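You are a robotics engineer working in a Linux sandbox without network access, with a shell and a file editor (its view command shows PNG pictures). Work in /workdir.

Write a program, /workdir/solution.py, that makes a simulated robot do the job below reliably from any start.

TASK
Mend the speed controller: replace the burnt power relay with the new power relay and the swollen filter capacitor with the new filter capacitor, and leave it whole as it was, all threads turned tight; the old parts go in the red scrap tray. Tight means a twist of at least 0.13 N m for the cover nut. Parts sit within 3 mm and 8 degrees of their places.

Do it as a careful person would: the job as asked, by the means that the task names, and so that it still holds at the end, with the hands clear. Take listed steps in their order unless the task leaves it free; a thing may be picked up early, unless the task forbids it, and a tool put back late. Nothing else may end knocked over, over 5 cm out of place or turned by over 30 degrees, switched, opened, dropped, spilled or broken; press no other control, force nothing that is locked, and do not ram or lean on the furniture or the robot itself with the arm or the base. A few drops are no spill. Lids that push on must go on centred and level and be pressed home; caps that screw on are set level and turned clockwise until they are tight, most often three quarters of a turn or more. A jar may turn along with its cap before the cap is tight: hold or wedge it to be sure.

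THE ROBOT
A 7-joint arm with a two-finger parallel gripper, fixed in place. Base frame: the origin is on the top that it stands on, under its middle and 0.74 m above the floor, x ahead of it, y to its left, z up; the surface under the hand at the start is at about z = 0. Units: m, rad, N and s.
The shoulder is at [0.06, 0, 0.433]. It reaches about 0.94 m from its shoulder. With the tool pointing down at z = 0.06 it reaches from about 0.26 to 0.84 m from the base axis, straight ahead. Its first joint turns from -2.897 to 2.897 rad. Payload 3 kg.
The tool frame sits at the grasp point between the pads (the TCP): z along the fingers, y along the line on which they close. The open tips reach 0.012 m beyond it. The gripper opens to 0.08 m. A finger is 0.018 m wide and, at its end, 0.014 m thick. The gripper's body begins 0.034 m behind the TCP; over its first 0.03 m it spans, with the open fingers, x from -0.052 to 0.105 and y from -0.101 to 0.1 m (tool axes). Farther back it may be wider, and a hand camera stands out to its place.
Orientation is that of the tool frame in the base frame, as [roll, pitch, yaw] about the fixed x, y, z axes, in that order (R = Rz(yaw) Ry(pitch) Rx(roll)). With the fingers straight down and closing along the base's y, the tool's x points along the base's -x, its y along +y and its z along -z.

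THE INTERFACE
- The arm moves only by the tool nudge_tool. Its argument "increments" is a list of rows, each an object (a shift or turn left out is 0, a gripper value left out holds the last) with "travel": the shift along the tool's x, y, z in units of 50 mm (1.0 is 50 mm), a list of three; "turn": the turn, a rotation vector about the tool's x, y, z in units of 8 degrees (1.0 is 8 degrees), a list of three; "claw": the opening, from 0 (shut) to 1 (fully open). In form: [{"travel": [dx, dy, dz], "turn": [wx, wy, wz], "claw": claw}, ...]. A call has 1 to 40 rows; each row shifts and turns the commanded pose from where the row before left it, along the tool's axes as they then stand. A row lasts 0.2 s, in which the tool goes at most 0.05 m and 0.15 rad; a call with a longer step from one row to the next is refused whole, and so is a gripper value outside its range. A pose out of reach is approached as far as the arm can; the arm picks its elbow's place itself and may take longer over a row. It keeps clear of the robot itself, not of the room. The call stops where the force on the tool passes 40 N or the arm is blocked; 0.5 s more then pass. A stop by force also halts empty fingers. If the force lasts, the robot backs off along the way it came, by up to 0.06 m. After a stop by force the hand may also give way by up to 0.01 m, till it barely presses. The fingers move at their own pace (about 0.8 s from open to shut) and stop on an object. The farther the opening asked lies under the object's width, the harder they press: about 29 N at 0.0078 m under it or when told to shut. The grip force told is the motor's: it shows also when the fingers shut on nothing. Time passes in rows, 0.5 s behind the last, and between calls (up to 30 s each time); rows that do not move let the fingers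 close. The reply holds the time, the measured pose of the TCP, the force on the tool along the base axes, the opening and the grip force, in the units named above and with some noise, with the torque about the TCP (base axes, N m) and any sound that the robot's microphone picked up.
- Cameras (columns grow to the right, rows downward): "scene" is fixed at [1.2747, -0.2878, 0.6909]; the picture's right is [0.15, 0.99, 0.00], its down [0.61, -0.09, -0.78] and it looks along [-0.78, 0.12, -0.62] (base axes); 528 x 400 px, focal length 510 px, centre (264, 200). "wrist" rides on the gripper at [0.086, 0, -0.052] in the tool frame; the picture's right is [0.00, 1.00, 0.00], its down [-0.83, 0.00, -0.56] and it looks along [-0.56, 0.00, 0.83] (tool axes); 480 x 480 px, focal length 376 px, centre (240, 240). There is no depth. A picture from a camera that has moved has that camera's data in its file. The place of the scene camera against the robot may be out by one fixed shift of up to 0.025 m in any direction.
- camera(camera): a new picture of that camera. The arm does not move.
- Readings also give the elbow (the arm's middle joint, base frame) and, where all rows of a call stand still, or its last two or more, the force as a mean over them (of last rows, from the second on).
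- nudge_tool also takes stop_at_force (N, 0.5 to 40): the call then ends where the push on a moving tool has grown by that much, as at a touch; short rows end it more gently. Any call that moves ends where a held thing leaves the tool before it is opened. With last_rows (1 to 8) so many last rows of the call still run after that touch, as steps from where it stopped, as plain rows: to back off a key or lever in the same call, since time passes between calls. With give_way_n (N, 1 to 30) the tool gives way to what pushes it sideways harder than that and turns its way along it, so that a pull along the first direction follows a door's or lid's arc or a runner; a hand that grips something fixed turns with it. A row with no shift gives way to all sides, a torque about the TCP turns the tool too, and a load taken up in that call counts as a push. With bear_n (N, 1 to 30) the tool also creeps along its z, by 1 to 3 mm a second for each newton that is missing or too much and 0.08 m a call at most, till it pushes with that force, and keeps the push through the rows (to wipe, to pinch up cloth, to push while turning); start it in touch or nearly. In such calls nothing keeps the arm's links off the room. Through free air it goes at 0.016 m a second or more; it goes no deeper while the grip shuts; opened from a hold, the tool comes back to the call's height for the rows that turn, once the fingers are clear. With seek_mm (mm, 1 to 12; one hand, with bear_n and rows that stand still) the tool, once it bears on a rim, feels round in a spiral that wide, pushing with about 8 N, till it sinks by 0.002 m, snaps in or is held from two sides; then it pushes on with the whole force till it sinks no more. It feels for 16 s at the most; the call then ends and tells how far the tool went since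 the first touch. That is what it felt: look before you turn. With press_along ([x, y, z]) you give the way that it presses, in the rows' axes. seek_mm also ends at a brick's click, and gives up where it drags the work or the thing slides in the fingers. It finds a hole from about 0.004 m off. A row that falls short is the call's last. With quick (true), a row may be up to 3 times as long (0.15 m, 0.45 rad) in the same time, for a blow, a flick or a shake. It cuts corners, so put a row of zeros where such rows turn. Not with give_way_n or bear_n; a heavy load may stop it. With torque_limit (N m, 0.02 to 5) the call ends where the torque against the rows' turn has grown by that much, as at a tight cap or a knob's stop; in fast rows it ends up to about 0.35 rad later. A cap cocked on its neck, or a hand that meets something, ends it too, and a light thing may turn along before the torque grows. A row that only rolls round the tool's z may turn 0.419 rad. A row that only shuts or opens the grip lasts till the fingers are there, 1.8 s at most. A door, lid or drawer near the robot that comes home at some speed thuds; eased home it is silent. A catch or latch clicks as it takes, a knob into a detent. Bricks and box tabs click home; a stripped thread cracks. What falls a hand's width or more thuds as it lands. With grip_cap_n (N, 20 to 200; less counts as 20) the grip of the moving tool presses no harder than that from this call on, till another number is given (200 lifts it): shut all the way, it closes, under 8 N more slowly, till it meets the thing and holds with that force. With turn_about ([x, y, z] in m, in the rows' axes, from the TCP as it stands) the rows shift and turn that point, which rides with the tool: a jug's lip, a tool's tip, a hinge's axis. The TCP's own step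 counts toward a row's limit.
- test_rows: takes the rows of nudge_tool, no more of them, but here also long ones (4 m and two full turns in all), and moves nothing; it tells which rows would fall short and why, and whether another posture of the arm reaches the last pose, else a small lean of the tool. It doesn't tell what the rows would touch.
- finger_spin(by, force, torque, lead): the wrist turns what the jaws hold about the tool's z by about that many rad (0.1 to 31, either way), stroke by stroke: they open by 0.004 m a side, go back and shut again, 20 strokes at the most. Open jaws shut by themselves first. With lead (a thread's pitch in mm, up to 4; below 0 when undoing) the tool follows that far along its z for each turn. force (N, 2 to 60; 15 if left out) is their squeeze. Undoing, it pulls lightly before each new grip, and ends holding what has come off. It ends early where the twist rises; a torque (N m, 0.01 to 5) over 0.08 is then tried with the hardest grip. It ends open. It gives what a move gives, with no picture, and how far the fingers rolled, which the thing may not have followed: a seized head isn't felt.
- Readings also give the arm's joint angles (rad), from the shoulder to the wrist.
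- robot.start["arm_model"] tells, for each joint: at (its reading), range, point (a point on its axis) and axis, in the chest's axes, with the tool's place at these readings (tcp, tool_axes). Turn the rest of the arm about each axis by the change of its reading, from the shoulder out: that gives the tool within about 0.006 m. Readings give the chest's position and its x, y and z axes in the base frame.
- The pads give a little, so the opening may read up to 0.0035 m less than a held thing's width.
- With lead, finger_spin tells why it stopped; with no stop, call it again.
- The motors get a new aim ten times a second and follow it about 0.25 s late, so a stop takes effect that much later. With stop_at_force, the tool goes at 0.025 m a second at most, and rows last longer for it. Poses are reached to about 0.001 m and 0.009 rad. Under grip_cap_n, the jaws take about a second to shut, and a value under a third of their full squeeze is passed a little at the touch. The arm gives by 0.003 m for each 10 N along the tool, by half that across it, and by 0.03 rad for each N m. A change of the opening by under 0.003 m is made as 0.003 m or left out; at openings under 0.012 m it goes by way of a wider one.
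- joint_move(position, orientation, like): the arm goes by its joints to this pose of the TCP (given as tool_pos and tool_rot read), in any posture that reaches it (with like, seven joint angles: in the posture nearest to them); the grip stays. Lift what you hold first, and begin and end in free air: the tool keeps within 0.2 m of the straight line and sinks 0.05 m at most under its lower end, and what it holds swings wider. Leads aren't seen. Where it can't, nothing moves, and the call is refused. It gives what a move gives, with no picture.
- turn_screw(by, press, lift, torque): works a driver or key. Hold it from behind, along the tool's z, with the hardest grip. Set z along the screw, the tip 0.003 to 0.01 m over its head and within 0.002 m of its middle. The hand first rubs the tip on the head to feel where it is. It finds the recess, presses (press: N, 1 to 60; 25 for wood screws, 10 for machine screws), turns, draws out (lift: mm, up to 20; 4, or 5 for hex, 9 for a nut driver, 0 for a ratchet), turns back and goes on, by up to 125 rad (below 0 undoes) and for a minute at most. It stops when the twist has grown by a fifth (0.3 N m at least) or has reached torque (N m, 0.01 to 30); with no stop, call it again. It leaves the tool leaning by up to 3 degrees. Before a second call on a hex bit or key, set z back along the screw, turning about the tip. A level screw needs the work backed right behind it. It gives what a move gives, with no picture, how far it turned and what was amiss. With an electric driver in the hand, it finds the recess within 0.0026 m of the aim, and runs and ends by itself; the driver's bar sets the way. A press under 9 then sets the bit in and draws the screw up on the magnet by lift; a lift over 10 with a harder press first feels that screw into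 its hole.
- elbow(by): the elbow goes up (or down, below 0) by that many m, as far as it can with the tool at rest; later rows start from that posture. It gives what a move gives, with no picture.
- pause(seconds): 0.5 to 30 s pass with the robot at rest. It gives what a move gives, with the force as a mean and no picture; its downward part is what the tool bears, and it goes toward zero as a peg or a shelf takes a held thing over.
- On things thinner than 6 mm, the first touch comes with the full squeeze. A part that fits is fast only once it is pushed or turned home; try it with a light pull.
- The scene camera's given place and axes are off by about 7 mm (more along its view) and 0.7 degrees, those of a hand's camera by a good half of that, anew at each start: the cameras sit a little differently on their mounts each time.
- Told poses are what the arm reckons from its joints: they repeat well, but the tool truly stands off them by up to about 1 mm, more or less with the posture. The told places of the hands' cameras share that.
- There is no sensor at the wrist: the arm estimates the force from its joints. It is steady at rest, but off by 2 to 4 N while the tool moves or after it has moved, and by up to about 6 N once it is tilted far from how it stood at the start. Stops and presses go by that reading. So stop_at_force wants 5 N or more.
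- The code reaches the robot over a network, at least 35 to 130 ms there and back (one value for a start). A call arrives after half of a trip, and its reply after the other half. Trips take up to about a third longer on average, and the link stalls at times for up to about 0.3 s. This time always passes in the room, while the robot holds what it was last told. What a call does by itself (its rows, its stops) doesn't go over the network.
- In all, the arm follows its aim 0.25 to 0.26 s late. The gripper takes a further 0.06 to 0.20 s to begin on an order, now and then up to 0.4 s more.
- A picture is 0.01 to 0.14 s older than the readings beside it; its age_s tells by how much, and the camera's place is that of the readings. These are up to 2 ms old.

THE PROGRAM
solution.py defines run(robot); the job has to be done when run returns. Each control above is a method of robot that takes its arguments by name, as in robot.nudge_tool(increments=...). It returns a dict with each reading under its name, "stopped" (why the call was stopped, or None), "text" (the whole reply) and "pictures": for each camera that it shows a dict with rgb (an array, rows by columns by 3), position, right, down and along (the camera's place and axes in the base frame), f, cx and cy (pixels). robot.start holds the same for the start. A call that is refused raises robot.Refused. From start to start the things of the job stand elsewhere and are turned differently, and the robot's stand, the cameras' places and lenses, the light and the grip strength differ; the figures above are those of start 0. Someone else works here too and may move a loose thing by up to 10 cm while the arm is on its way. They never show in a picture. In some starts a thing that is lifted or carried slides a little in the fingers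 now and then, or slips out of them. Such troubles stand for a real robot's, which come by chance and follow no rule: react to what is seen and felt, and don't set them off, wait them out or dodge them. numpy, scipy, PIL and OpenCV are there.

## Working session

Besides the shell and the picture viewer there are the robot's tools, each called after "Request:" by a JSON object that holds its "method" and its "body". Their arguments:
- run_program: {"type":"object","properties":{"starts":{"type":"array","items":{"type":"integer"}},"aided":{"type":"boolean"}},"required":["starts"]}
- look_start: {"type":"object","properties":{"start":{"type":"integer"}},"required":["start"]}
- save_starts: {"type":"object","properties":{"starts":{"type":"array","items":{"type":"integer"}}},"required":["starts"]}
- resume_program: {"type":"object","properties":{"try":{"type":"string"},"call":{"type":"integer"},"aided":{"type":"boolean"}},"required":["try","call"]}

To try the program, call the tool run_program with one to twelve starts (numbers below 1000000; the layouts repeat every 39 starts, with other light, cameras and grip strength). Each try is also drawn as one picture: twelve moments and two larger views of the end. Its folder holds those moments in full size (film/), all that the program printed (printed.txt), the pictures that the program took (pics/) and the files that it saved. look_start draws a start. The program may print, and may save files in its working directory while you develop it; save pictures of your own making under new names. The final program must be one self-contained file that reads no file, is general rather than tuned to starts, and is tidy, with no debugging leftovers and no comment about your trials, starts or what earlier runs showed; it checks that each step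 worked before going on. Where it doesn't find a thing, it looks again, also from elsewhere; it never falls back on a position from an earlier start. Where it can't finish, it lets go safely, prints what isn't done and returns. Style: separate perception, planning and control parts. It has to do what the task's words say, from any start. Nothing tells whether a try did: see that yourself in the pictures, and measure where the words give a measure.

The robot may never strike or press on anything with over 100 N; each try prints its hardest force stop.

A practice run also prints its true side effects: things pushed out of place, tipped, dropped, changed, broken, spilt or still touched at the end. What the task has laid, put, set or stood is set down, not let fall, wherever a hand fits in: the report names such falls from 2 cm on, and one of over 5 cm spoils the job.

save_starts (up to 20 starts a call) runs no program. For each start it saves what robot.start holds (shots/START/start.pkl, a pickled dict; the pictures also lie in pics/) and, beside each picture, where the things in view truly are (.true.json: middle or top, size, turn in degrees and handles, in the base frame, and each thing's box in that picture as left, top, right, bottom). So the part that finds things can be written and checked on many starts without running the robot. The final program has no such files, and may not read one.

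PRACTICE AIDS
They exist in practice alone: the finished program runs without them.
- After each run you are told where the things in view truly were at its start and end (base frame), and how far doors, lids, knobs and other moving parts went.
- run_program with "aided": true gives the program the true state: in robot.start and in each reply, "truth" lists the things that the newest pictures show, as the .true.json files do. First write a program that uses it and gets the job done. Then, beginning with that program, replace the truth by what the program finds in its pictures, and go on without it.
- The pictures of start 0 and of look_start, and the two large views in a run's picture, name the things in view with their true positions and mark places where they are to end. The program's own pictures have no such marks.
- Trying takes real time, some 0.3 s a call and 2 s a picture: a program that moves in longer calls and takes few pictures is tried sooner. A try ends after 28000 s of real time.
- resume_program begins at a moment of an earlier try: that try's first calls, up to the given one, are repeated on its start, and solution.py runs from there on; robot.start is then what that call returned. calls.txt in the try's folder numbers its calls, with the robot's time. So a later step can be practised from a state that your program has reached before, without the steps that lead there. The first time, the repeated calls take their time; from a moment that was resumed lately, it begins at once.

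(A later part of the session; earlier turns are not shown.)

Request:
{"method": "run_program", "body": {"starts": [1000,1001,1002,1003,1004,1005,1006,1007,1008,1009,1010,1011]}}

```text
start 1000: the program ran to its end; ended at 1341 s after 888 calls; force stops 0; side effects: none; picture: runs/038_start1000/film.png
truly, at the start (base frame, m): vented cover middle [0.371, 0.562, 0.055], turned -135.0 degrees; cover nut middle [0.417, 0.607, 0.083], turned -135.0 degrees; cover nut middle [0.326, 0.517, 0.083], turned -135.0 degrees; new power relay middle [0.503, 0.587, 0.018], turned -60.0 degrees; new filter capacitor middle [0.173, 0.471, 0.023], turned -135.0 degrees; red scrap tray top [0.262, 0.403, 0.012], turned 45.0 degrees; speed controller leaflet middle [0.529, 0.382, 0.133], turned -136.0 degrees; scrap tray middle [0.262, 0.403, 0.019], turned -135.0 degrees; speed controller base middle [0.371, 0.562, 0.045], turned -135.0 degrees; repair jig middle [0.364, 0.569, 0.006], turned -135.0 degrees; yellow bench cloth middle [0.306, 0.111, 0.024], its own corners [[0.372, 0.085, 0.002], [0.313, 0.02, 0.021], [0.212, 0.101, 0.014], [0.431, 0.143, 0.001]], 17% lying open
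truly, at the end (base frame, m): vented cover middle [0.37, 0.562, 0.055], turned -136.0 degrees; cover nut middle [0.416, 0.607, 0.083], turned -155.0 degrees; burnt power relay middle [0.282, 0.425, 0.026], turned -120.0 degrees; swollen filter capacitor middle [0.24, 0.382, 0.029], turned -180.0 degrees; red scrap tray top [0.261, 0.403, 0.012], turned 45.0 degrees; scrap tray middle [0.261, 0.403, 0.019], turned -135.0 degrees; speed controller base middle [0.37, 0.562, 0.045], turned -135.0 degrees; repair jig middle [0.363, 0.569, 0.006], turned -135.0 degrees; speed controller leaflet middle [0.529, 0.382, 0.133], turned -136.0 degrees; yellow bench cloth middle [0.306, 0.111, 0.024], its own corners [[0.372, 0.085, 0.002], [0.313, 0.02, 0.021], [0.212, 0.101, 0.014], [0.431, 0.143, 0.001]], 17% lying open
fit the new relay: the new relay is not where it was
The controller is mended.

start 1001: the program ran to its end; ended at 1385 s after 890 calls; force stops 0; side effects: none; picture: runs/038_start1001/film.png
truly, at the start (base frame, m): vented cover middle [0.633, -0.3, 0.055], turned 135.0 degrees; cover nut middle [0.678, -0.346, 0.083], turned 135.0 degrees; cover nut middle [0.588, -0.255, 0.083], turned 135.0 degrees; new power relay middle [0.713, -0.398, 0.018], turned 66.0 degrees; new filter capacitor middle [0.52, -0.074, 0.019], turned -152.0 degrees; red scrap tray top [0.474, -0.191, 0.012], turned -45.0 degrees; speed controller leaflet middle [0.427, -0.504, 0.133], turned 126.0 degrees; yellow bench cloth middle [0.182, -0.235, 0.024], its own corners [[0.156, -0.301, 0.002], [0.09, -0.242, 0.021], [0.171, -0.141, 0.014], [0.214, -0.36, 0.001]], 17% lying open; scrap tray middle [0.474, -0.191, 0.019], turned 135.0 degrees
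truly, at the end (base frame, m): vented cover middle [0.633, -0.301, 0.055], turned 135.0 degrees; cover nut middle [0.677, -0.346, 0.083], turned 137.0 degrees; cover nut middle [0.587, -0.255, 0.083], turned 68.0 degrees; burnt power relay middle [0.496, -0.212, 0.026], turned 150.0 degrees; swollen filter capacitor middle [0.453, -0.169, 0.029], turned 89.0 degrees; red scrap tray top [0.473, -0.191, 0.012], turned -45.0 degrees; scrap tray middle [0.473, -0.191, 0.019], turned 135.0 degrees; speed controller base middle [0.632, -0.301, 0.045], turned 135.0 degrees; repair jig middle [0.64, -0.294, 0.006], turned 135.0 degrees; speed controller leaflet middle [0.427, -0.504, 0.133], turned 126.0 degrees; yellow bench cloth middle [0.182, -0.235, 0.024], its own corners [[0.156, -0.301, 0.002], [0.09, -0.242, 0.021], [0.171, -0.141, 0.014], [0.214, -0.36, 0.001]], 17% lying open
scrap the burnt relay: the burnt relay slipped out of the fingers
The controller is mended.

start 1002: the program ran to its end; ended at 1283 s after 830 calls; force stops 0; side effects: none; picture: runs/038_start1002/film.png
truly, at the start (base frame, m): vented cover middle [0.61, 0.085, 0.055], turned 180.0 degrees; cover nut middle [0.674, 0.085, 0.083], turned -180.0 degrees; cover nut middle [0.546, 0.085, 0.083], turned -180.0 degrees; new power relay middle [0.734, 0.107, 0.018], turned 67.0 degrees; new filter capacitor middle [0.426, 0.166, 0.019], turned -108.0 degrees; red scrap tray top [0.42, 0.05, 0.012], turned 0.0 degrees; speed controller leaflet middle [0.595, -0.214, 0.133], turned 178.0 degrees; scrap tray middle [0.42, 0.05, 0.019], turned 180.0 degrees; yellow bench cloth middle [0.245, -0.188, 0.024], its own corners [[0.273, -0.252, 0.002], [0.185, -0.257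, 0.021], [0.171, -0.129, 0.014], [0.356, -0.253, 0.001]], 17% lying open; speed controller base middle [0.61, 0.085, 0.045], turned 180.0 degrees; repair jig middle [0.61, 0.095, 0.006], turned 180.0 degrees
truly, at the end (base frame, m): vented cover middle [0.609, 0.084, 0.055], turned 180.0 degrees; cover nut middle [0.674, 0.084, 0.083], turned -58.0 degrees; cover nut middle [0.546, 0.085, 0.083], turned 115.0 degrees; burnt power relay middle [0.39, 0.05, 0.026], turned 0.0 degrees; swollen filter capacitor middle [0.449, 0.05, 0.029], turned 150.0 degrees; red scrap tray top [0.42, 0.05, 0.012], turned 0.0 degrees; scrap tray middle [0.42, 0.05, 0.019], turned 180.0 degrees; speed controller base middle [0.61, 0.084, 0.045], turned 180.0 degrees; repair jig middle [0.61, 0.094, 0.006], turned 180.0 degrees; speed controller leaflet middle [0.595, -0.214, 0.133], turned 178.0 degrees; yellow bench cloth middle [0.245, -0.188, 0.024], its own corners [[0.273, -0.252, 0.002], [0.185, -0.257, 0.021], [0.171, -0.129, 0.014], [0.356, -0.253, 0.001]], 17% lying open
The controller is mended.

start 1003: the program ran to its end; ended at 1482 s after 889 calls; force stops 0; side effects: none; picture: runs/038_start1003/film.png
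truly, at the start (base frame, m): vented cover middle [0.477, 0.597, 0.055], turned -135.0 degrees; cover nut middle [0.523, 0.643, 0.083], turned -135.0 degrees; cover nut middle [0.432, 0.552, 0.083], turned -135.0 degrees; new power relay middle [0.298, 0.643, 0.01], turned 122.0 degrees; new filter capacitor middle [0.234, 0.503, 0.019], turned -40.0 degrees; red scrap tray top [0.339, 0.425, 0.012], turned -137.0 degrees; yellow bench cloth middle [0.412, 0.146, 0.024], its own corners [[0.478, 0.121, 0.002], [0.419, 0.055, 0.021], [0.318, 0.136, 0.014], [0.537, 0.179, 0.001]], 17% lying open; speed controller leaflet middle [0.679, 0.438, 0.133], turned -132.0 degrees; scrap tray middle [0.339, 0.425, 0.019], turned 43.0 degrees; speed controller base middle [0.477, 0.597, 0.045], turned -135.0 degrees; repair jig middle [0.47, 0.604, 0.006], turned -135.0 degrees
truly, at the end (base frame, m): vented cover middle [0.477, 0.595, 0.055], turned -135.0 degrees; cover nut middle [0.523, 0.641, 0.083], turned -117.0 degrees; cover nut middle [0.432, 0.551, 0.083], turned 14.0 degrees; burnt power relay middle [0.36, 0.445, 0.026], turned -120.0 degrees; swollen filter capacitor middle [0.317, 0.403, 0.029], turned 0.0 degrees; red scrap tray top [0.339, 0.424, 0.012], turned -137.0 degrees; scrap tray middle [0.339, 0.424, 0.019], turned 43.0 degrees; speed controller base middle [0.477, 0.596, 0.045], turned -135.0 degrees; repair jig middle [0.47, 0.603, 0.006], turned -135.0 degrees; yellow bench cloth middle [0.412, 0.146, 0.024], its own corners [[0.478, 0.121, 0.002], [0.419, 0.055, 0.021], [0.318, 0.136, 0.014], [0.537, 0.179, 0.001]], 17% lying open; speed controller leaflet middle [0.679, 0.438, 0.133], turned -132.0 degrees
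The controller is mended.

start 1004: the program ran to its end; ended at 1333 s after 857 calls; force stops 0; side effects: none; picture: runs/038_start1004/film.png
truly, at the start (base frame, m): vented cover middle [0.336, 0.668, 0.055], turned -135.0 degrees; cover nut middle [0.382, 0.713, 0.083], turned -135.0 degrees; cover nut middle [0.291, 0.623, 0.083], turned -135.0 degrees; new power relay middle [0.349, 0.562, 0.018], turned -79.0 degrees; new filter capacitor middle [0.1, 0.604, 0.019], turned 29.0 degrees; red scrap tray top [0.204, 0.523, 0.012], turned 134.0 degrees; scrap tray middle [0.204, 0.523, 0.019], turned -46.0 degrees; yellow bench cloth middle [0.271, 0.217, 0.024], its own corners [[0.337, 0.191, 0.002], [0.278, 0.126, 0.021], [0.177, 0.207, 0.014], [0.396, 0.249, 0.001]], 17% lying open
truly, at the end (base frame, m): vented cover middle [0.335, 0.668, 0.055], turned -135.0 degrees; cover nut middle [0.381, 0.713, 0.083], turned -17.0 degrees; cover nut middle [0.29, 0.623, 0.083], turned 27.0 degrees; burnt power relay middle [0.183, 0.545, 0.026], turned 120.0 degrees; swollen filter capacitor middle [0.225, 0.502, 0.029], turned -91.0 degrees; red scrap tray top [0.203, 0.523, 0.012], turned 134.0 degrees; scrap tray middle [0.203, 0.523, 0.019], turned -46.0 degrees; speed controller base middle [0.336, 0.668, 0.045], turned -135.0 degrees; repair jig middle [0.329, 0.675, 0.006], turned -135.0 degrees; speed controller leaflet middle [0.527, 0.463, 0.133], turned -147.0 degrees; yellow bench cloth middle [0.271, 0.217, 0.024], its own corners [[0.337, 0.191, 0.002], [0.278, 0.126, 0.021], [0.177, 0.207, 0.014], [0.396, 0.249, 0.001]], 17% lying open
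The controller is mended.

start 1005: the program ran to its end; ended at 1313 s after 882 calls; force stops 0; side effects: none; picture: runs/038_start1005/film.png
truly, at the start (base frame, m): vented cover middle [0.66, 0.235, 0.055], turned 180.0 degrees; cover nut middle [0.724, 0.235, 0.083], turned -180.0 degrees; cover nut middle [0.596, 0.235, 0.083], turned -180.0 degrees; new power relay middle [0.728, 0.324, 0.018], turned -15.0 degrees; new filter capacitor middle [0.425, 0.306, 0.019], turned -104.0 degrees; red scrap tray top [0.47, 0.2, 0.012], turned 0.0 degrees
truly, at the end (base frame, m): vented cover middle [0.658, 0.236, 0.055], turned 180.0 degrees; cover nut middle [0.723, 0.235, 0.083], turned 16.0 degrees; cover nut middle [0.595, 0.236, 0.083], turned -146.0 degrees; burnt power relay middle [0.498, 0.201, 0.026], turned 0.0 degrees; swollen filter capacitor middle [0.438, 0.2, 0.029], turned 120.0 degrees; red scrap tray top [0.469, 0.2, 0.012], turned 0.0 degrees; scrap tray middle [0.469, 0.2, 0.019], turned 180.0 degrees; speed controller base middle [0.659, 0.235, 0.045], turned 180.0 degrees; repair jig middle [0.659, 0.245, 0.006], turned 180.0 degrees; speed controller leaflet middle [0.631, -0.024, 0.133], turned 178.0 degrees; yellow bench cloth middle [0.295, -0.038, 0.024], its own corners [[0.323, -0.102, 0.002], [0.235, -0.107, 0.021], [0.221, 0.021, 0.014], [0.406, -0.103, 0.001]], 17% lying open
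tighten the first nut: the first nut is not where it was
The controller is mended.

start 1006: the program ran to its end; ended at 1336 s after 893 calls; force stops 0; side effects: none; picture: runs/038_start1006/film.png
truly, at the start (base frame, m): vented cover middle [0.71, 0.185, 0.055], turned 180.0 degrees; cover nut middle [0.774, 0.185, 0.083], turned -180.0 degrees; cover nut middle [0.646, 0.185, 0.083], turned -180.0 degrees; new power relay middle [0.553, 0.342, 0.01], turned 111.0 degrees; new filter capacitor middle [0.476, 0.236, 0.019], turned -105.0 degrees; red scrap tray top [0.52, 0.15, 0.012], turned 0.0 degrees; scrap tray middle [0.52, 0.15, 0.019], turned 180.0 degrees
truly, at the end (base frame, m): vented cover middle [0.71, 0.184, 0.055], turned 180.0 degrees; cover nut middle [0.774, 0.184, 0.083], turned -135.0 degrees; cover nut middle [0.646, 0.185, 0.083], turned -5.0 degrees; burnt power relay middle [0.551, 0.154, 0.026], turned 0.0 degrees; swollen filter capacitor middle [0.49, 0.153, 0.029], turned -60.0 degrees; red scrap tray top [0.52, 0.15, 0.012], turned 0.0 degrees; scrap tray middle [0.52, 0.15, 0.019], turned 180.0 degrees; speed controller base middle [0.71, 0.185, 0.045], turned 180.0 degrees; repair jig middle [0.71, 0.195, 0.006], turned 180.0 degrees; speed controller leaflet middle [0.694, -0.084, 0.133], turned -174.0 degrees; yellow bench cloth middle [0.345, -0.088, 0.024], its own corners [[0.373, -0.152, 0.002], [0.285, -0.157, 0.021], [0.271, -0.029, 0.014], [0.456, -0.153, 0.001]], 17% lying open
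fit the new relay: the jaws missed the new relay
The controller is mended.

start 1007: the program ran to its end; ended at 1311 s after 851 calls; force stops 0; side effects: none; picture: runs/038_start1007/film.png
truly, at the start (base frame, m): vented cover middle [0.371, 0.562, 0.055], turned -135.0 degrees; cover nut middle [0.417, 0.607, 0.083], turned -135.0 degrees; cover nut middle [0.326, 0.517, 0.083], turned -135.0 degrees; new power relay middle [0.205, 0.489, 0.018], turned -37.0 degrees; new filter capacitor middle [0.136, 0.507, 0.019], turned 10.0 degrees; red scrap tray top [0.262, 0.403, 0.012], turned 45.0 degrees; scrap tray middle [0.262, 0.403, 0.019], turned -135.0 degrees
truly, at the end (base frame, m): vented cover middle [0.37, 0.562, 0.055], turned -135.0 degrees; cover nut middle [0.416, 0.606, 0.083], turned -3.0 degrees; cover nut middle [0.325, 0.516, 0.083], turned -177.0 degrees; burnt power relay middle [0.282, 0.424, 0.026], turned 30.0 degrees; swollen filter capacitor middle [0.24, 0.382, 0.029], turned 180.0 degrees; red scrap tray top [0.261, 0.402, 0.012], turned 45.0 degrees; scrap tray middle [0.261, 0.402, 0.019], turned -135.0 degrees; speed controller base middle [0.37, 0.561, 0.045], turned -135.0 degrees; repair jig middle [0.363, 0.568, 0.006], turned -135.0 degrees; speed controller leaflet middle [0.531, 0.383, 0.133], turned -139.0 degrees; yellow bench cloth middle [0.306, 0.111, 0.024], its own corners [[0.372, 0.085, 0.002], [0.313, 0.02, 0.021], [0.212, 0.101, 0.014], [0.431, 0.143, 0.001]], 17% lying open
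The controller is mended.

start 1008: the program ran to its end; ended at 1367 s after 872 calls; force stops 0; side effects: none; picture: runs/038_start1008/film.png
truly, at the start (base frame, m): vented cover middle [0.371, 0.562, 0.055], turned -135.0 degrees; cover nut middle [0.417, 0.607, 0.083], turned -135.0 degrees; cover nut middle [0.326, 0.517, 0.083], turned -135.0 degrees; new power relay middle [0.497, 0.554, 0.018], turned -143.0 degrees; new filter capacitor middle [0.132, 0.5, 0.019], turned 18.0 degrees; red scrap tray top [0.243, 0.402, 0.012], turned -64.0 degrees; scrap tray middle [0.243, 0.402, 0.019], turned 116.0 degrees; speed controller leaflet middle [0.539, 0.366, 0.133], turned -137.0 degrees; speed controller base middle [0.371, 0.562, 0.045], turned -135.0 degrees; repair jig middle [0.364, 0.569, 0.006], turned -135.0 degrees; yellow bench cloth middle [0.306, 0.111, 0.024], its own corners [[0.372, 0.085, 0.002], [0.313, 0.02, 0.021], [0.212, 0.101, 0.014], [0.431, 0.143, 0.001]], 17% lying open
truly, at the end (base frame, m): vented cover middle [0.373, 0.562, 0.055], turned -135.0 degrees; cover nut middle [0.418, 0.607, 0.083], turned 71.0 degrees; cover nut middle [0.327, 0.517, 0.083], turned 41.0 degrees; burnt power relay middle [0.232, 0.429, 0.026], turned 120.0 degrees; swollen filter capacitor middle [0.26, 0.374, 0.029], turned -120.0 degrees; red scrap tray top [0.244, 0.402, 0.012], turned -64.0 degrees; scrap tray middle [0.244, 0.402, 0.019], turned 116.0 degrees; speed controller base middle [0.372, 0.562, 0.045], turned -135.0 degrees; repair jig middle [0.365, 0.569, 0.006], turned -135.0 degrees; speed controller leaflet middle [0.539, 0.366, 0.133], turned -137.0 degrees; yellow bench cloth middle [0.306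, 0.111, 0.024], its own corners [[0.372, 0.085, 0.002], [0.313, 0.02, 0.021], [0.212, 0.101, 0.014], [0.431, 0.143, 0.001]], 17% lying open
The controller is mended.

start 1009: the program ran to its end; ended at 1490 s after 927 calls; force stops 0; side effects: none; picture: runs/038_start1009/film.png
truly, at the start (base frame, m): vented cover middle [0.633, -0.3, 0.055], turned 135.0 degrees; cover nut middle [0.678, -0.346, 0.083], turned 135.0 degrees; cover nut middle [0.588, -0.255, 0.083], turned 135.0 degrees; new power relay middle [0.566, -0.219, 0.018], turned -144.0 degrees; new filter capacitor middle [0.559, -0.107, 0.019], turned -133.0 degrees; red scrap tray top [0.461, -0.182, 0.012], turned -144.0 degrees; scrap tray middle [0.461, -0.182, 0.019], turned 36.0 degrees; speed controller base middle [0.633, -0.3, 0.045], turned 135.0 degrees; speed controller leaflet middle [0.418, -0.499, 0.133], turned 140.0 degrees; repair jig middle [0.64, -0.293, 0.006], turned 135.0 degrees; yellow bench cloth middle [0.182, -0.235, 0.024], its own corners [[0.156, -0.301, 0.002], [0.09, -0.242, 0.021], [0.171, -0.141, 0.014], [0.214, -0.36, 0.001]], 17% lying open
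truly, at the end (base frame, m): vented cover middle [0.632, -0.299, 0.055], turned 135.0 degrees; cover nut middle [0.677, -0.345, 0.083], turned -91.0 degrees; cover nut middle [0.587, -0.254, 0.083], turned 38.0 degrees; burnt power relay middle [0.485, -0.162, 0.026], turned 30.0 degrees; swollen filter capacitor middle [0.437, -0.198, 0.029], turned -30.0 degrees; red scrap tray top [0.461, -0.181, 0.012], turned -144.0 degrees; scrap tray middle [0.461, -0.181, 0.019], turned 36.0 degrees; speed controller base middle [0.632, -0.299, 0.045], turned 135.0 degrees; repair jig middle [0.64, -0.292, 0.006], turned 135.0 degrees; speed controller leaflet middle [0.418, -0.499, 0.133], turned 140.0 degrees; yellow bench cloth middle [0.182, -0.235, 0.024], its own corners [[0.156, -0.301, 0.002], [0.09, -0.242, 0.021], [0.171, -0.141, 0.014], [0.214, -0.36, 0.001]], 17% lying open
take off the cover: the cover slipped out of the fingers
The controller is mended.

start 1010: the program ran to its end; ended at 1270 s after 838 calls; force stops 0; side effects: none; picture: runs/038_start1010/film.png
truly, at the start (base frame, m): vented cover middle [0.407, 0.597, 0.055], turned -135.0 degrees; cover nut middle [0.452, 0.643, 0.083], turned -135.0 degrees; cover nut middle [0.361, 0.552, 0.083], turned -135.0 degrees; new power relay middle [0.487, 0.694, 0.018], turned -33.0 degrees; new filter capacitor middle [0.158, 0.496, 0.019], turned -60.0 degrees; red scrap tray top [0.297, 0.438, 0.012], turned 45.0 degrees; speed controller leaflet middle [0.577, 0.409, 0.133], turned -126.0 degrees; yellow bench cloth middle [0.341, 0.146, 0.024], its own corners [[0.407, 0.121, 0.002], [0.348, 0.055, 0.021], [0.248, 0.136, 0.014], [0.466, 0.179, 0.001]], 17% lying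 open; scrap tray middle [0.297, 0.438, 0.019], turned -135.0 degrees
truly, at the end (base frame, m): vented cover middle [0.408, 0.597, 0.055], turned -135.0 degrees; cover nut middle [0.452, 0.642, 0.083], turned -94.0 degrees; cover nut middle [0.362, 0.552, 0.083], turned 156.0 degrees; burnt power relay middle [0.318, 0.459, 0.026], turned 60.0 degrees; swollen filter capacitor middle [0.277, 0.417, 0.029], turned 0.0 degrees; red scrap tray top [0.297, 0.438, 0.012], turned 45.0 degrees; scrap tray middle [0.297, 0.438, 0.019], turned -135.0 degrees; speed controller base middle [0.407, 0.597, 0.045], turned -135.0 degrees; repair jig middle [0.4, 0.604, 0.006], turned -135.0 degrees; speed controller leaflet middle [0.577, 0.409, 0.133], turned -126.0 degrees; yellow bench cloth middle [0.341, 0.146, 0.024], its own corners [[0.407, 0.121, 0.002], [0.348, 0.055, 0.021], [0.248, 0.136, 0.014], [0.466, 0.179, 0.001]], 17% lying open
take off the first nut: the first nut slipped out of the fingers
The controller is mended.

start 1011: the program ran to its end; ended at 1732 s after 1056 calls; force stops 0; side effects: none; picture: runs/038_start1011/film.png
truly, at the start (base frame, m): vented cover middle [0.76, 0.235, 0.055], turned 180.0 degrees; cover nut middle [0.824, 0.235, 0.083], turned -180.0 degrees; cover nut middle [0.696, 0.235, 0.083], turned -180.0 degrees; new power relay middle [0.702, 0.343, 0.018], turned 152.0 degrees; new filter capacitor middle [0.56, 0.416, 0.011], turned -134.0 degrees; red scrap tray top [0.57, 0.2, 0.012], turned 0.0 degrees; speed controller leaflet middle [0.743, -0.058, 0.133], turned -169.0 degrees; yellow bench cloth middle [0.395, -0.038, 0.024], its own corners [[0.423, -0.102, 0.002], [0.335, -0.107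, 0.021], [0.321, 0.021, 0.014], [0.506, -0.103, 0.001]], 17% lying open; scrap tray middle [0.57, 0.2, 0.019], turned 180.0 degrees; speed controller base middle [0.76, 0.235, 0.045], turned 180.0 degrees
truly, at the end (base frame, m): vented cover middle [0.759, 0.237, 0.055], turned 180.0 degrees; cover nut middle [0.823, 0.236, 0.083], turned 121.0 degrees; cover nut middle [0.695, 0.236, 0.083], turned 154.0 degrees; burnt power relay middle [0.6, 0.201, 0.026], turned 180.0 degrees; swollen filter capacitor middle [0.54, 0.203, 0.029], turned -60.0 degrees; red scrap tray top [0.57, 0.201, 0.012], turned 0.0 degrees; scrap tray middle [0.57, 0.201, 0.019], turned 180.0 degrees; speed controller base middle [0.759, 0.236, 0.045], turned 180.0 degrees; repair jig middle [0.76, 0.246, 0.006], turned 180.0 degrees; speed controller leaflet middle [0.743, -0.058, 0.133], turned -169.0 degrees; yellow bench cloth middle [0.395, -0.038, 0.024], its own corners [[0.423, -0.102, 0.002], [0.335, -0.107, 0.021], [0.321, 0.021, 0.014], [0.506, -0.103, 0.001]], 17% lying open
fit the new relay: the new relay slipped out of the fingers
fit the new relay: the new relay slipped out of the fingers
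fit the new relay: the new relay slipped out of the fingers
The controller is mended.
```

```bash
cd /workdir && md5sum solution.py && ls runs/038_start1000 runs/038_start1000/film && ls runs/038_start1000/pics | tail -30 && cat runs/038_start1000/printed.txt
```

```text
63e70f6f271f7c2203677abbe9e00a78  solution.py
runs/038_start1000:
calls.txt
film
film.png
pics
printed.txt
solution.py

runs/038_start1000/film:
00_0s.png
01_41s.png
02_96s.png
03_147s.png
04_218s.png
05_310s.png
06_490s.png
07_673s.png
08_831s.png
09_973s.png
10_1203s.png
11_1341s.png
814_wrist.json
814_wrist.png
905_wrist.json
905_wrist.png
908_wrist.json
908_wrist.png
912_wrist.json
912_wrist.png
915_wrist.json
915_wrist.png
918_wrist.json
918_wrist.png
921_wrist.json
921_wrist.png
924_wrist.json
924_wrist.png
927_wrist.json
927_wrist.png
930_wrist.json
930_wrist.png
933_wrist.json
933_wrist.png
936_wrist.json
936_wrist.png
939_wrist.json
939_wrist.png
943_wrist.json
943_wrist.png
946_wrist.json
946_wrist.png
fit the new relay: the new relay is not where it was
The controller is mended.
```

View /workdir/runs/038_start1000/film.png

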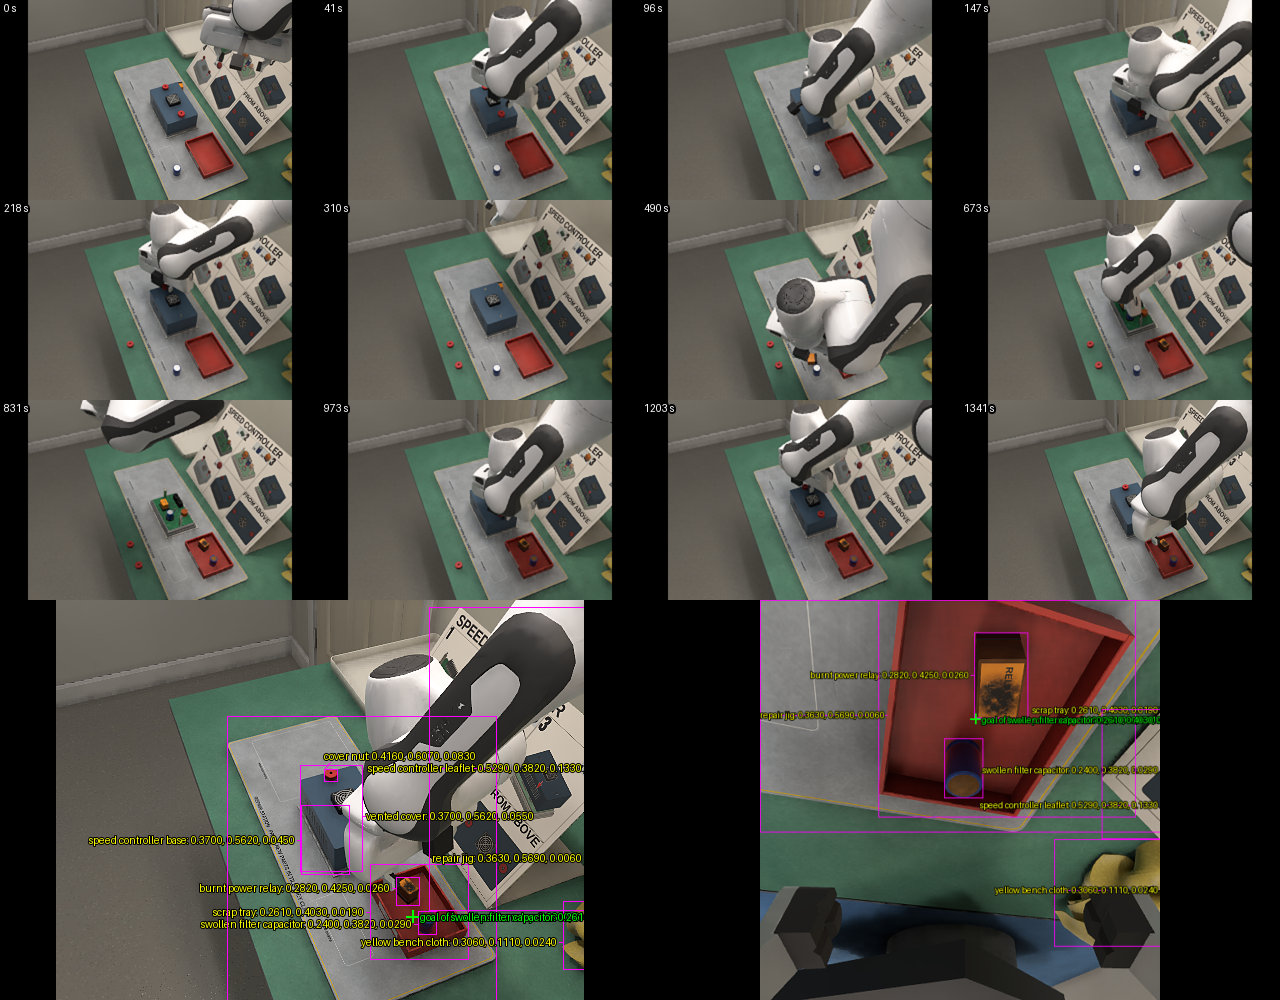

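```bash
cd /workdir && tail -60 runs/038_start1000/calls.txt | cut -c1-160; ls runs/038_start1000/pics/*.png | wc -l; ls runs/038_start1000/pics/*.png | xargs -n1 basename | tr '\n' ' '
```

```text
829 1273.3 s nudge_tool
830 1275.2 s nudge_tool
831 1276.0 s nudge_tool
832 1276.8 s nudge_tool
833 1277.5 s nudge_tool
834 1278.3 s nudge_tool
835 1279.1 s nudge_tool
836 1279.8 s nudge_tool
837 1280.6 s nudge_tool
838 1281.4 s nudge_tool
839 1282.2 s nudge_tool
840 1282.9 s nudge_tool
841 1283.7 s nudge_tool
842 1284.4 s nudge_tool
843 1285.2 s nudge_tool
844 1287.1 s nudge_tool
845 1287.9 s nudge_tool
846 1289.5 s joint_move
847 1290.3 s nudge_tool
848 1290.3 s camera
849 1295.9 s joint_move
850 1296.7 s nudge_tool
851 1296.7 s camera
852 1298.2 s nudge_tool
853 1299.6 s joint_move
854 1300.4 s nudge_tool
855 1300.4 s camera
856 1302.2 s joint_move
857 1303.0 s nudge_tool
858 1303.0 s camera
859 1304.9 s joint_move
860 1305.6 s nudge_tool
861 1305.7 s camera
862 1307.7 s joint_move
863 1308.5 s nudge_tool
864 1308.5 s camera
865 1310.7 s joint_move
866 1311.5 s nudge_tool
867 1311.6 s camera
868 1317.2 s joint_move
869 1317.9 s nudge_tool
870 1318.0 s camera
871 1321.5 s joint_move
872 1322.3 s nudge_tool
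873 1322.3 s camera
874 1323.9 s joint_move
875 1324.7 s nudge_tool
876 1324.8 s camera
877 1326.4 s joint_move
878 1327.1 s nudge_tool
879 1327.2 s camera
880 1330.3 s joint_move
881 1331.0 s nudge_tool
882 1331.1 s camera
883 1334.0 s joint_move
884 1334.8 s nudge_tool
885 1334.8 s camera
886 1340.3 s joint_move
887 1341.1 s nudge_tool
888 1341.1 s camera
148
000_scene.png 000_wrist.png 002_scene.png 005_wrist.png 009_wrist.png 012_wrist.png 016_wrist.png 019_wrist.png 023_wrist.png 026_wrist.png 030_wrist.png 035_wrist.png 039_wrist.png 099_wrist.png 104_wrist.png 113_wrist.png 117_wrist.png 173_wrist.png 178_wrist.png 186_wrist.png 189_wrist.png 193_wrist.png 197_wrist.png 205_wrist.png 209_wrist.png 218_wrist.png 221_wrist.png 224_wrist.png 228_wrist.png 236_wrist.png 241_wrist.png 243_wrist.png 252_wrist.png 255_wrist.png 258_wrist.png 261_wrist.png 264_wrist.png 267_wrist.png 272_wrist.png 279_wrist.png 284_wrist.png 293_wrist.png 296_wrist.png 299_wrist.png 302_wrist.png 305_wrist.png 309_wrist.png 313_wrist.png 320_wrist.png 323_wrist.png 326_wrist.png 330_wrist.png 333_wrist.png 336_wrist.png 340_wrist.png 347_wrist.png 351_wrist.png 359_wrist.png 362_wrist.png 365_wrist.png 368_wrist.png 371_wrist.png 375_wrist.png 379_wrist.png 386_wrist.png 391_wrist.png 400_wrist.png 403_wrist.png 406_wrist.png 409_wrist.png 412_wrist.png 416_wrist.png 420_wrist.png 427_wrist.png 430_wrist.png 433_wrist.png 435_wrist.png 492_wrist.png 495_wrist.png 499_wrist.png 503_wrist.png 510_wrist.png 515_wrist.png 517_wrist.png 525_wrist.png 528_wrist.png 532_wrist.png 535_wrist.png 538_wrist.png 541_wrist.png 545_wrist.png 552_wrist.png 555_wrist.png 558_wrist.png 560_wrist.png 583_wrist.png 586_wrist.png 589_wrist.png 592_wrist.png 595_wrist.png 599_wrist.png 602_wrist.png 605_wrist.png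 608_wrist.png 611_wrist.png 614_wrist.png 618_wrist.png 625_wrist.png 630_wrist.png 642_wrist.png 648_wrist.png 651_wrist.png 654_wrist.png 657_wrist.png 660_wrist.png 663_wrist.png 667_wrist.png 675_wrist.png 678_wrist.png 681_wrist.png 683_wrist.png 772_wrist.png 775_wrist.png 779_wrist.png 782_wrist.png 785_wrist.png 788_wrist.png 791_wrist.png 794_wrist.png 798_wrist.png 805_wrist.png 808_wrist.png 812_wrist.png 814_wrist.png 905_wrist.png 908_wrist.png 912_wrist.png 915_wrist.png 918_wrist.png 921_wrist.png 924_wrist.png 927_wrist.png 930_wrist.png 933_wrist.png 936_wrist.png 939_wrist.png 943_wrist.png 946_wrist.png 
```

```bash
cd /workdir && grep -n "^def \|^class \|^    def " solution.py | sed -n 1,260p
```

```text
16:class Setback(Exception):
28:def frame(position=(0, 0, 0), rotation=np.eye(3)):
34:def turn(vector):
39:def turn_vector(rotation):
43:def level(position, yaw=0.0):
48:def yaw_of(pose):
52:def inverse(pose):
56:def carry(pose, points):
60:def shifted(pose, offset):
64:def nudged(pose, step):
69:def gap(pose, other):
75:def unit(vector):
79:def least_turn(start, end):
86:def hand_axes(heading, tilt=0.0):
91:class Block:
94:    def __init__(self, pose, low, high, colour=None):
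101:    def distance(self, points):
107:    def edge_points(self):
112:    def may_hide(self, eye, point):
117:    def hides(self, eye, points):
130:def circle(radius, corners=24):
135:def oblong(half_x, half_y, bevel=0.0005):
141:class Solid:
148:    def __init__(self, layers, colours, middle=(0, 0)):
168:    def facing(self, eye):
172:    def border(self, eye, colour):
180:def prism(outline, low, high, colour, middle=(0, 0), sides=None):
185:class Kind:
192:    def __init__(self, half, marks, is_round=False):
196:    def extent(self, pose, way=Z):
203:    def up(self, pose):
211:    def resting(self, pose, floor):
217:    def rests(self):
226:def relay_kind():
232:def capacitor_kind(top_colour):
238:def nut_disc(x=0.0, z=0.0):
282:class Thing:
285:    def __init__(self, name, kind, fitted=False):
291:    def lose(self):
294:    def find(self, pose):
302:    def place(self):
306:    def upright(self):
309:    def blocks(self):
322:class World:
325:    def __init__(self):
341:    def set_bench(self, bench):
348:    def assume_closed(self, bench):
357:    def ground(self):
362:    def ground_height(self, points):
366:    def floor_under(self, point, thing):
380:    def floors_near(self, point, thing):
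386:    def floor_of(self, pose, thing):
391:    def may_be_covered(self, thing):
398:    def on_controller(self, thing):
401:    def on_stud(self, nut):
405:    def free_stud(self):
410:    def in_tray(self, pose):
415:    def controller(self):
425:    def surroundings(self):
440:    def obstacles(self, but=()):
448:    def loose(self):
451:    def held(self):
459:def ramp(value, start, end):
463:def sample(image, pixels):
469:def colour_cast(pictures):
481:class View:
484:    def __init__(self, picture, cast, correction=np.eye(4)):
495:    def eye(self):
498:    def project(self, points):
502:    def scale(self, point):
506:    def shade(self, mask, points):
512:    def tint(self, colour):
518:    def _tint(self, colour):
545:    def clear(self, blocks, colour=None, point=None):
559:def trace(view, clear, solid, colour, pose, reach):
603:class Study:
606:    def __init__(self, views, kind, point, blocks=()):
610:    def traces(self, pose, reach):
615:    def fit(self, start, freedom, reaches=(0.006, 0.003, 0.0015, 0.0008)):
638:    def matched(self, pose):
645:    def likeness(self, pose):
673:    def _draw(self, view, pose, low, high):
688:class Chart:
691:    def __init__(self, pose, x_range, y_range, step):
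696:    def lay_out(self, views, colour, height, blocks=()):
702:    def read(self, layer, points):
707:    def search(self, views, pattern, height, radius, yaws=(0.0,), blocks=(), count=3):
732:def within(x, y, half_x, half_y):
736:def cover_pattern(x, y):
742:def closed_pattern(x, y):
749:def tray_pattern(x, y):
754:def spot_pattern(kind):
755:    def pattern(x, y):
766:def find_controller(views):
777:def calibrate(views, bench):
779:    def unpack(values):
782:    def misses(values):
804:def bench_chart(bench, step):
808:def map_table(views, bench):
826:def measure(thing, study, start, world):
837:def study_of(thing, point, views, world):
842:def landing(eye, point, thing, world):
851:def guesses_for(thing, views, world, near):
869:def small_sightings(thing, views, world, near):
878:def large_sightings(thing, views, world):
898:def look_for(thing, views, world, near=None):
916:def has_gone(thing, views, world):
925:def measure_in_jaws(view, kind, before, down):
939:def top_face(view, thing, half_x, half_y):
946:def is_worn(part, views):
959:def lettering_side(relay, views):
974:class Kinematics:
980:    def __init__(self, start):
991:    def forward(self, postures):
1008:    def solve(self, poses, seed=None):
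1030:    def _guess(self, poses):
1039:    def strain(self, postures):
1045:def skin(near, far, spacing):
1056:def slab(z, x_range, y_range):
1072:def finger_points(opening):
1080:def nearest(points, blocks, sight=0.03):
1089:def carry_each(poses, points):
1093:class Planner:
1096:    def __init__(self, kinematics, world):
1099:    def arm_room(self, postures, blocks):
1108:    def room(self, poses, postures, opening, but=()):
1120:    def rate(self, poses, opening, but=(), least=0.004, hover=0.0):
1135:    def viewpoint(self, target, distance, posture, mount, tilts, unlike=(), along=(0, 0, -1)):
1159:    def views_from_above(self, height, x=0.0):
1166:    def sweep(self, start, end):
1170:    def sweep_room(self, start, end, opening):
1183:    def chains(self, start, end):
1200:    def route(self, posture, goal, opening):
1228:def tip_drop(axes, up=Z):
1233:def hand_on(point, axes):
1238:def closing_ways(kind, pose):
1252:class Grasp:
1258:    def __init__(self, in_hand, width, up, cost=0.0, askew=0.0, span=None):
1263:    def tool(self, pose):
1268:def grasps_on(kind, pose, tilts, quarter_turn=False, awkward=False):
1299:class Strokes:
1302:    def __init__(self, tilt, low, high):
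1306:    def pose(self, nut_place, heading):
1310:    def arc(self, pose, nut_place, angle):
1316:class TaskPlanner(Planner):
1322:    def __init__(self, kinematics, world):
1326:    def misgiving(self, tool):
1331:    def shuts_freely(self, thing, grasp):
1338:    def rank(self, thing, grasps):
1352:    def goal_costs(self, thing, grasp, goals):
1367:    def least_cost(self, thing, grasp, goals):
1370:    def goal_from(self, posture, load, grasp, goals, height):
1389:    def choose(self, thing, grasps, goals_for):
1400:    def lies_clear(self, thing):
1406:    def footing(self, outlines):
1412:    def crowding(self, thing, footprints, wanted):
1427:    def bench_places(self, thing, step):
1434:    def spots(self, thing, count=8):
1460:    def tray_spots(self, thing):
1472:    def cover_goals(self, cover):
1489:    def cover_berth(self):
1499:    def goals_on(spots, kind, grasp, headings=12):
1511:    def serving(self, thing, grasps, goals_for):
1516:    def staging_goals(self, thing, grasps):
1530:    def strokes(self, nut, place):
1551:    def side_view(self, hover, point, opening):
1564:class Arm:
1570:    def __init__(self, robot):
1576:    def note(self, reply):
1583:    def call(self, control, **arguments):
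1589:    def follow(self, path, claw=None, rest=0, **options):
1608:    def line(start, goal, speed):
1615:    def glide(self, goal, speed=0.1, **options):
1618:    def trust_readings(self, share):
1623:    def swing(self, path, posture):
1638:    def claw(self, opening, **options):
1641:    def rest(self, rows=1):
1644:    def picture(self, camera):
1648:class Hand:
1651:    def __init__(self, arm, planner, world):
1655:    def check_load(self):
1662:    def check_move(self, arrived):
1669:    def travel(self, goal):
1675:    def move(self, goal, speed=0.1, **options):
1679:    def rise(self, height=HOVER, speed=0.06):
1682:    def steady(self, goal):
1691:    def lower(self, goal, beyond=0.0, force=6):
1703:    def grip(self, thing, grasp):
1712:    def hold(self, thing, grasp, in_hand):
1716:    def release(self):
1722:class Scout:
1727:    def __init__(self, hand, start):
1733:    def mount(self):
1736:    def snap(self):
1750:    def look_from(self, poses):
1757:    def look_at(self, target, distance, tilts, **wishes):
1764:    def overview(self, y=-0.03, distance=0.4, tilts=(17, 26, 34), **wishes):
1769:    def sight_controller(self):
1778:    def find_bench(self):
1808:    def follow_tray(self, views):
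1820:    def update(self, things, views):
1829:    def take_stock(self, views):
1836:    def survey(self):
1847:    def require(self, thing):
1853:    def inspect(self, thing):
1874:    def recheck(self, thing):
1888:    def measure_load(self):
1900:    def measure_fixture(self, kind, pose, hovers, but=()):
1908:class Mechanic:
1915:    def __init__(self, hand, scout):
1921:    def pick(self, thing, grasp):
1937:    def goal_for_load(self, goals_for, height):
1941:    def hangs_well(self, seat):
1946:    def put_down(self, goals_for):
1965:    def parking(self, thing):
1973:    def transfer(self, thing, grasps, goals_for):
1981:    def try_to_bring(self, thing, goals_for):
1989:    def bring(self, thing, goals_for):
1993:    def lay_better(self, thing, goals_for, tilts):
2005:    def take_upright(self, thing, goals_for, tilts=SMALL_TILTS):
2023:    def let_go(self, anywhere):
2044:    def plug_in(self, part, socket, place):
2072:    def press_home(self, top):
2085:    def find_way_in(self, seat, depth):
2097:    def refit_cover(self):
2121:    def pull(self):
2132:    def stroke(self, strokes, place, start, angle):
2146:    def measure_nut(self, nut, strokes, headings):
2156:    def come_to_nut(self, nut, undoing):
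2167:    def unscrew(self, nut):
2181:    def start_nut(self, nut):
2213:    def creep(self, strokes, place, steps):
2221:    def resisting_twist(self, strokes, place):
2229:    def tighten(self, nut, strokes):
2251:class Repair:
2256:    def __init__(self, robot):
2263:    def steps(self):
2279:    def take_off_nut(self, nut):
2288:    def set_cover_aside(self):
2298:    def scrap(self, part):
2315:    def fit(self, part, socket, place):
2319:    def close(self):
2324:    def fasten(self, nut):
2331:    def check(self):
2335:    def attempt(self, name, step):
2350:    def carry_out(self):
2360:def run(robot):
```

```bash
cd /workdir && cat > dev/endsheet.py <<'EOF'
import sys, glob, os
from PIL import Image, ImageDraw
run = sys.argv[1]
files = sorted(glob.glob(f'runs/{run}/pics/*_wrist.png'), key=lambda p: int(os.path.basename(p).split('_')[0]))
pick = files[-14:-2]
sheet = Image.new('RGB', (4*360, 3*360))
for i, f in enumerate(pick):
    im = Image.open(f).convert('RGB').resize((360, 360))
    ImageDraw.Draw(im).text((4, 4), os.path.basename(f), fill=(255, 255, 0))
    sheet.paste(im, (i % 4*360, i//4*360))
sheet.save(f'tmp/end_{run}.png')
EOF
python3 dev/endsheet.py 038_start1000 && sed -n 2251,2363p solution.py
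```

```text
class Repair:
    """The steps of the job. Each may be begun anew from whatever state a setback has left."""

    TRIES = 10

    def __init__(self, robot):
        self.world = World()
        planner = TaskPlanner(Kinematics(robot.start), self.world)
        self.hand = Hand(Arm(robot), planner, self.world)
        self.scout = Scout(self.hand, robot.start)
        self.mechanic = Mechanic(self.hand, self.scout)

    def steps(self):
        world = self.world
        first, second = world.nuts
        return [("find the controller", self.scout.find_bench),
                ("take off the first nut", lambda: self.take_off_nut(first)),
                ("take off the second nut", lambda: self.take_off_nut(second)),
                ("take off the cover", self.set_cover_aside),
                ("scrap the burnt relay", lambda: self.scrap(world.old_relay)),
                ("fit the new relay", lambda: self.fit(world.new_relay, RELAY_SOCKET, RELAY_PLACE)),
                ("scrap the swollen capacitor", lambda: self.scrap(world.old_capacitor)),
                ("fit the new capacitor", lambda: self.fit(world.new_capacitor, CAPACITOR_SOCKET, CAPACITOR_PLACE)),
                ("put the cover back", self.close),
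                ("tighten the first nut", lambda: self.fasten(first)),
                ("tighten the second nut", lambda: self.fasten(second)),
                ("check the bench", self.check)]

    def take_off_nut(self, nut):
        if nut.fitted:
            self.mechanic.unscrew(nut)
            self.mechanic.put_down(self.mechanic.parking(nut))
        else:
            self.scout.inspect(nut)
            if self.world.on_controller(nut):
                self.mechanic.bring(nut, self.mechanic.parking(nut))

    def set_cover_aside(self):
        """See to it that the cover lies apart from the controller and all other things."""
        cover = self.world.cover
        self.scout.survey()
        self.scout.require(cover)
        if not self.hand.planner.lies_clear(cover):
            if not cover.fitted:
                self.scout.inspect(cover)
            self.mechanic.bring(cover, self.mechanic.parking(cover))

    def scrap(self, part):
        """Lay an old part in the tray; one that has fallen into it is taken up and set down anew."""
        planner = self.hand.planner
        self.scout.survey()
        self.scout.require(self.world.tray)
        if not part.fitted:
            self.scout.inspect(part)
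        spots = planner.tray_spots(part)

        def goals_for(grasp):
            return planner.goals_on(spots, part.kind, grasp)

        if not self.world.in_tray(part.pose):
            self.mechanic.bring(part, goals_for)
        elif part.has_fallen:
            self.mechanic.try_to_bring(part, goals_for)

    def fit(self, part, socket, place):
        if not part.fitted:
            self.mechanic.plug_in(part, socket, place)

    def close(self):
        if not self.world.cover.fitted:
            self.set_cover_aside()
            self.mechanic.refit_cover()

    def fasten(self, nut):
        if nut.fitted:
            strokes = self.mechanic.come_to_nut(nut, undoing=False)
        else:
            strokes = self.mechanic.start_nut(nut)
        self.mechanic.tighten(nut, strokes)

    def check(self):
        for part in (self.world.old_relay, self.world.old_capacitor):
            self.scrap(part)

    def attempt(self, name, step):
        """Try a step until it works, a limited number of times; tell whether it did.

        An unforeseen error counts as a setback, so that the hand still lets go safely.
        """
        for tries in range(self.TRIES):
            try:
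                if tries:
                    self.mechanic.let_go(anywhere=tries > 1)
                step()
                return True
            except Exception as setback:
                print(f"{name}: {setback}")
        return False

    def carry_out(self):
        """Do all steps; give the names of those that are not done."""
        steps = self.steps()
        while steps and self.attempt(*steps[0]):
            steps.pop(0)
        if steps:
            self.attempt("let go", lambda: self.mechanic.let_go(anywhere=True))
        return [name for name, _ in steps]


def run(robot):
    repair = Repair(robot)
    left = repair.carry_out()
    print("Not done: " + "; ".join(left) if left else "The controller is mended.")
```

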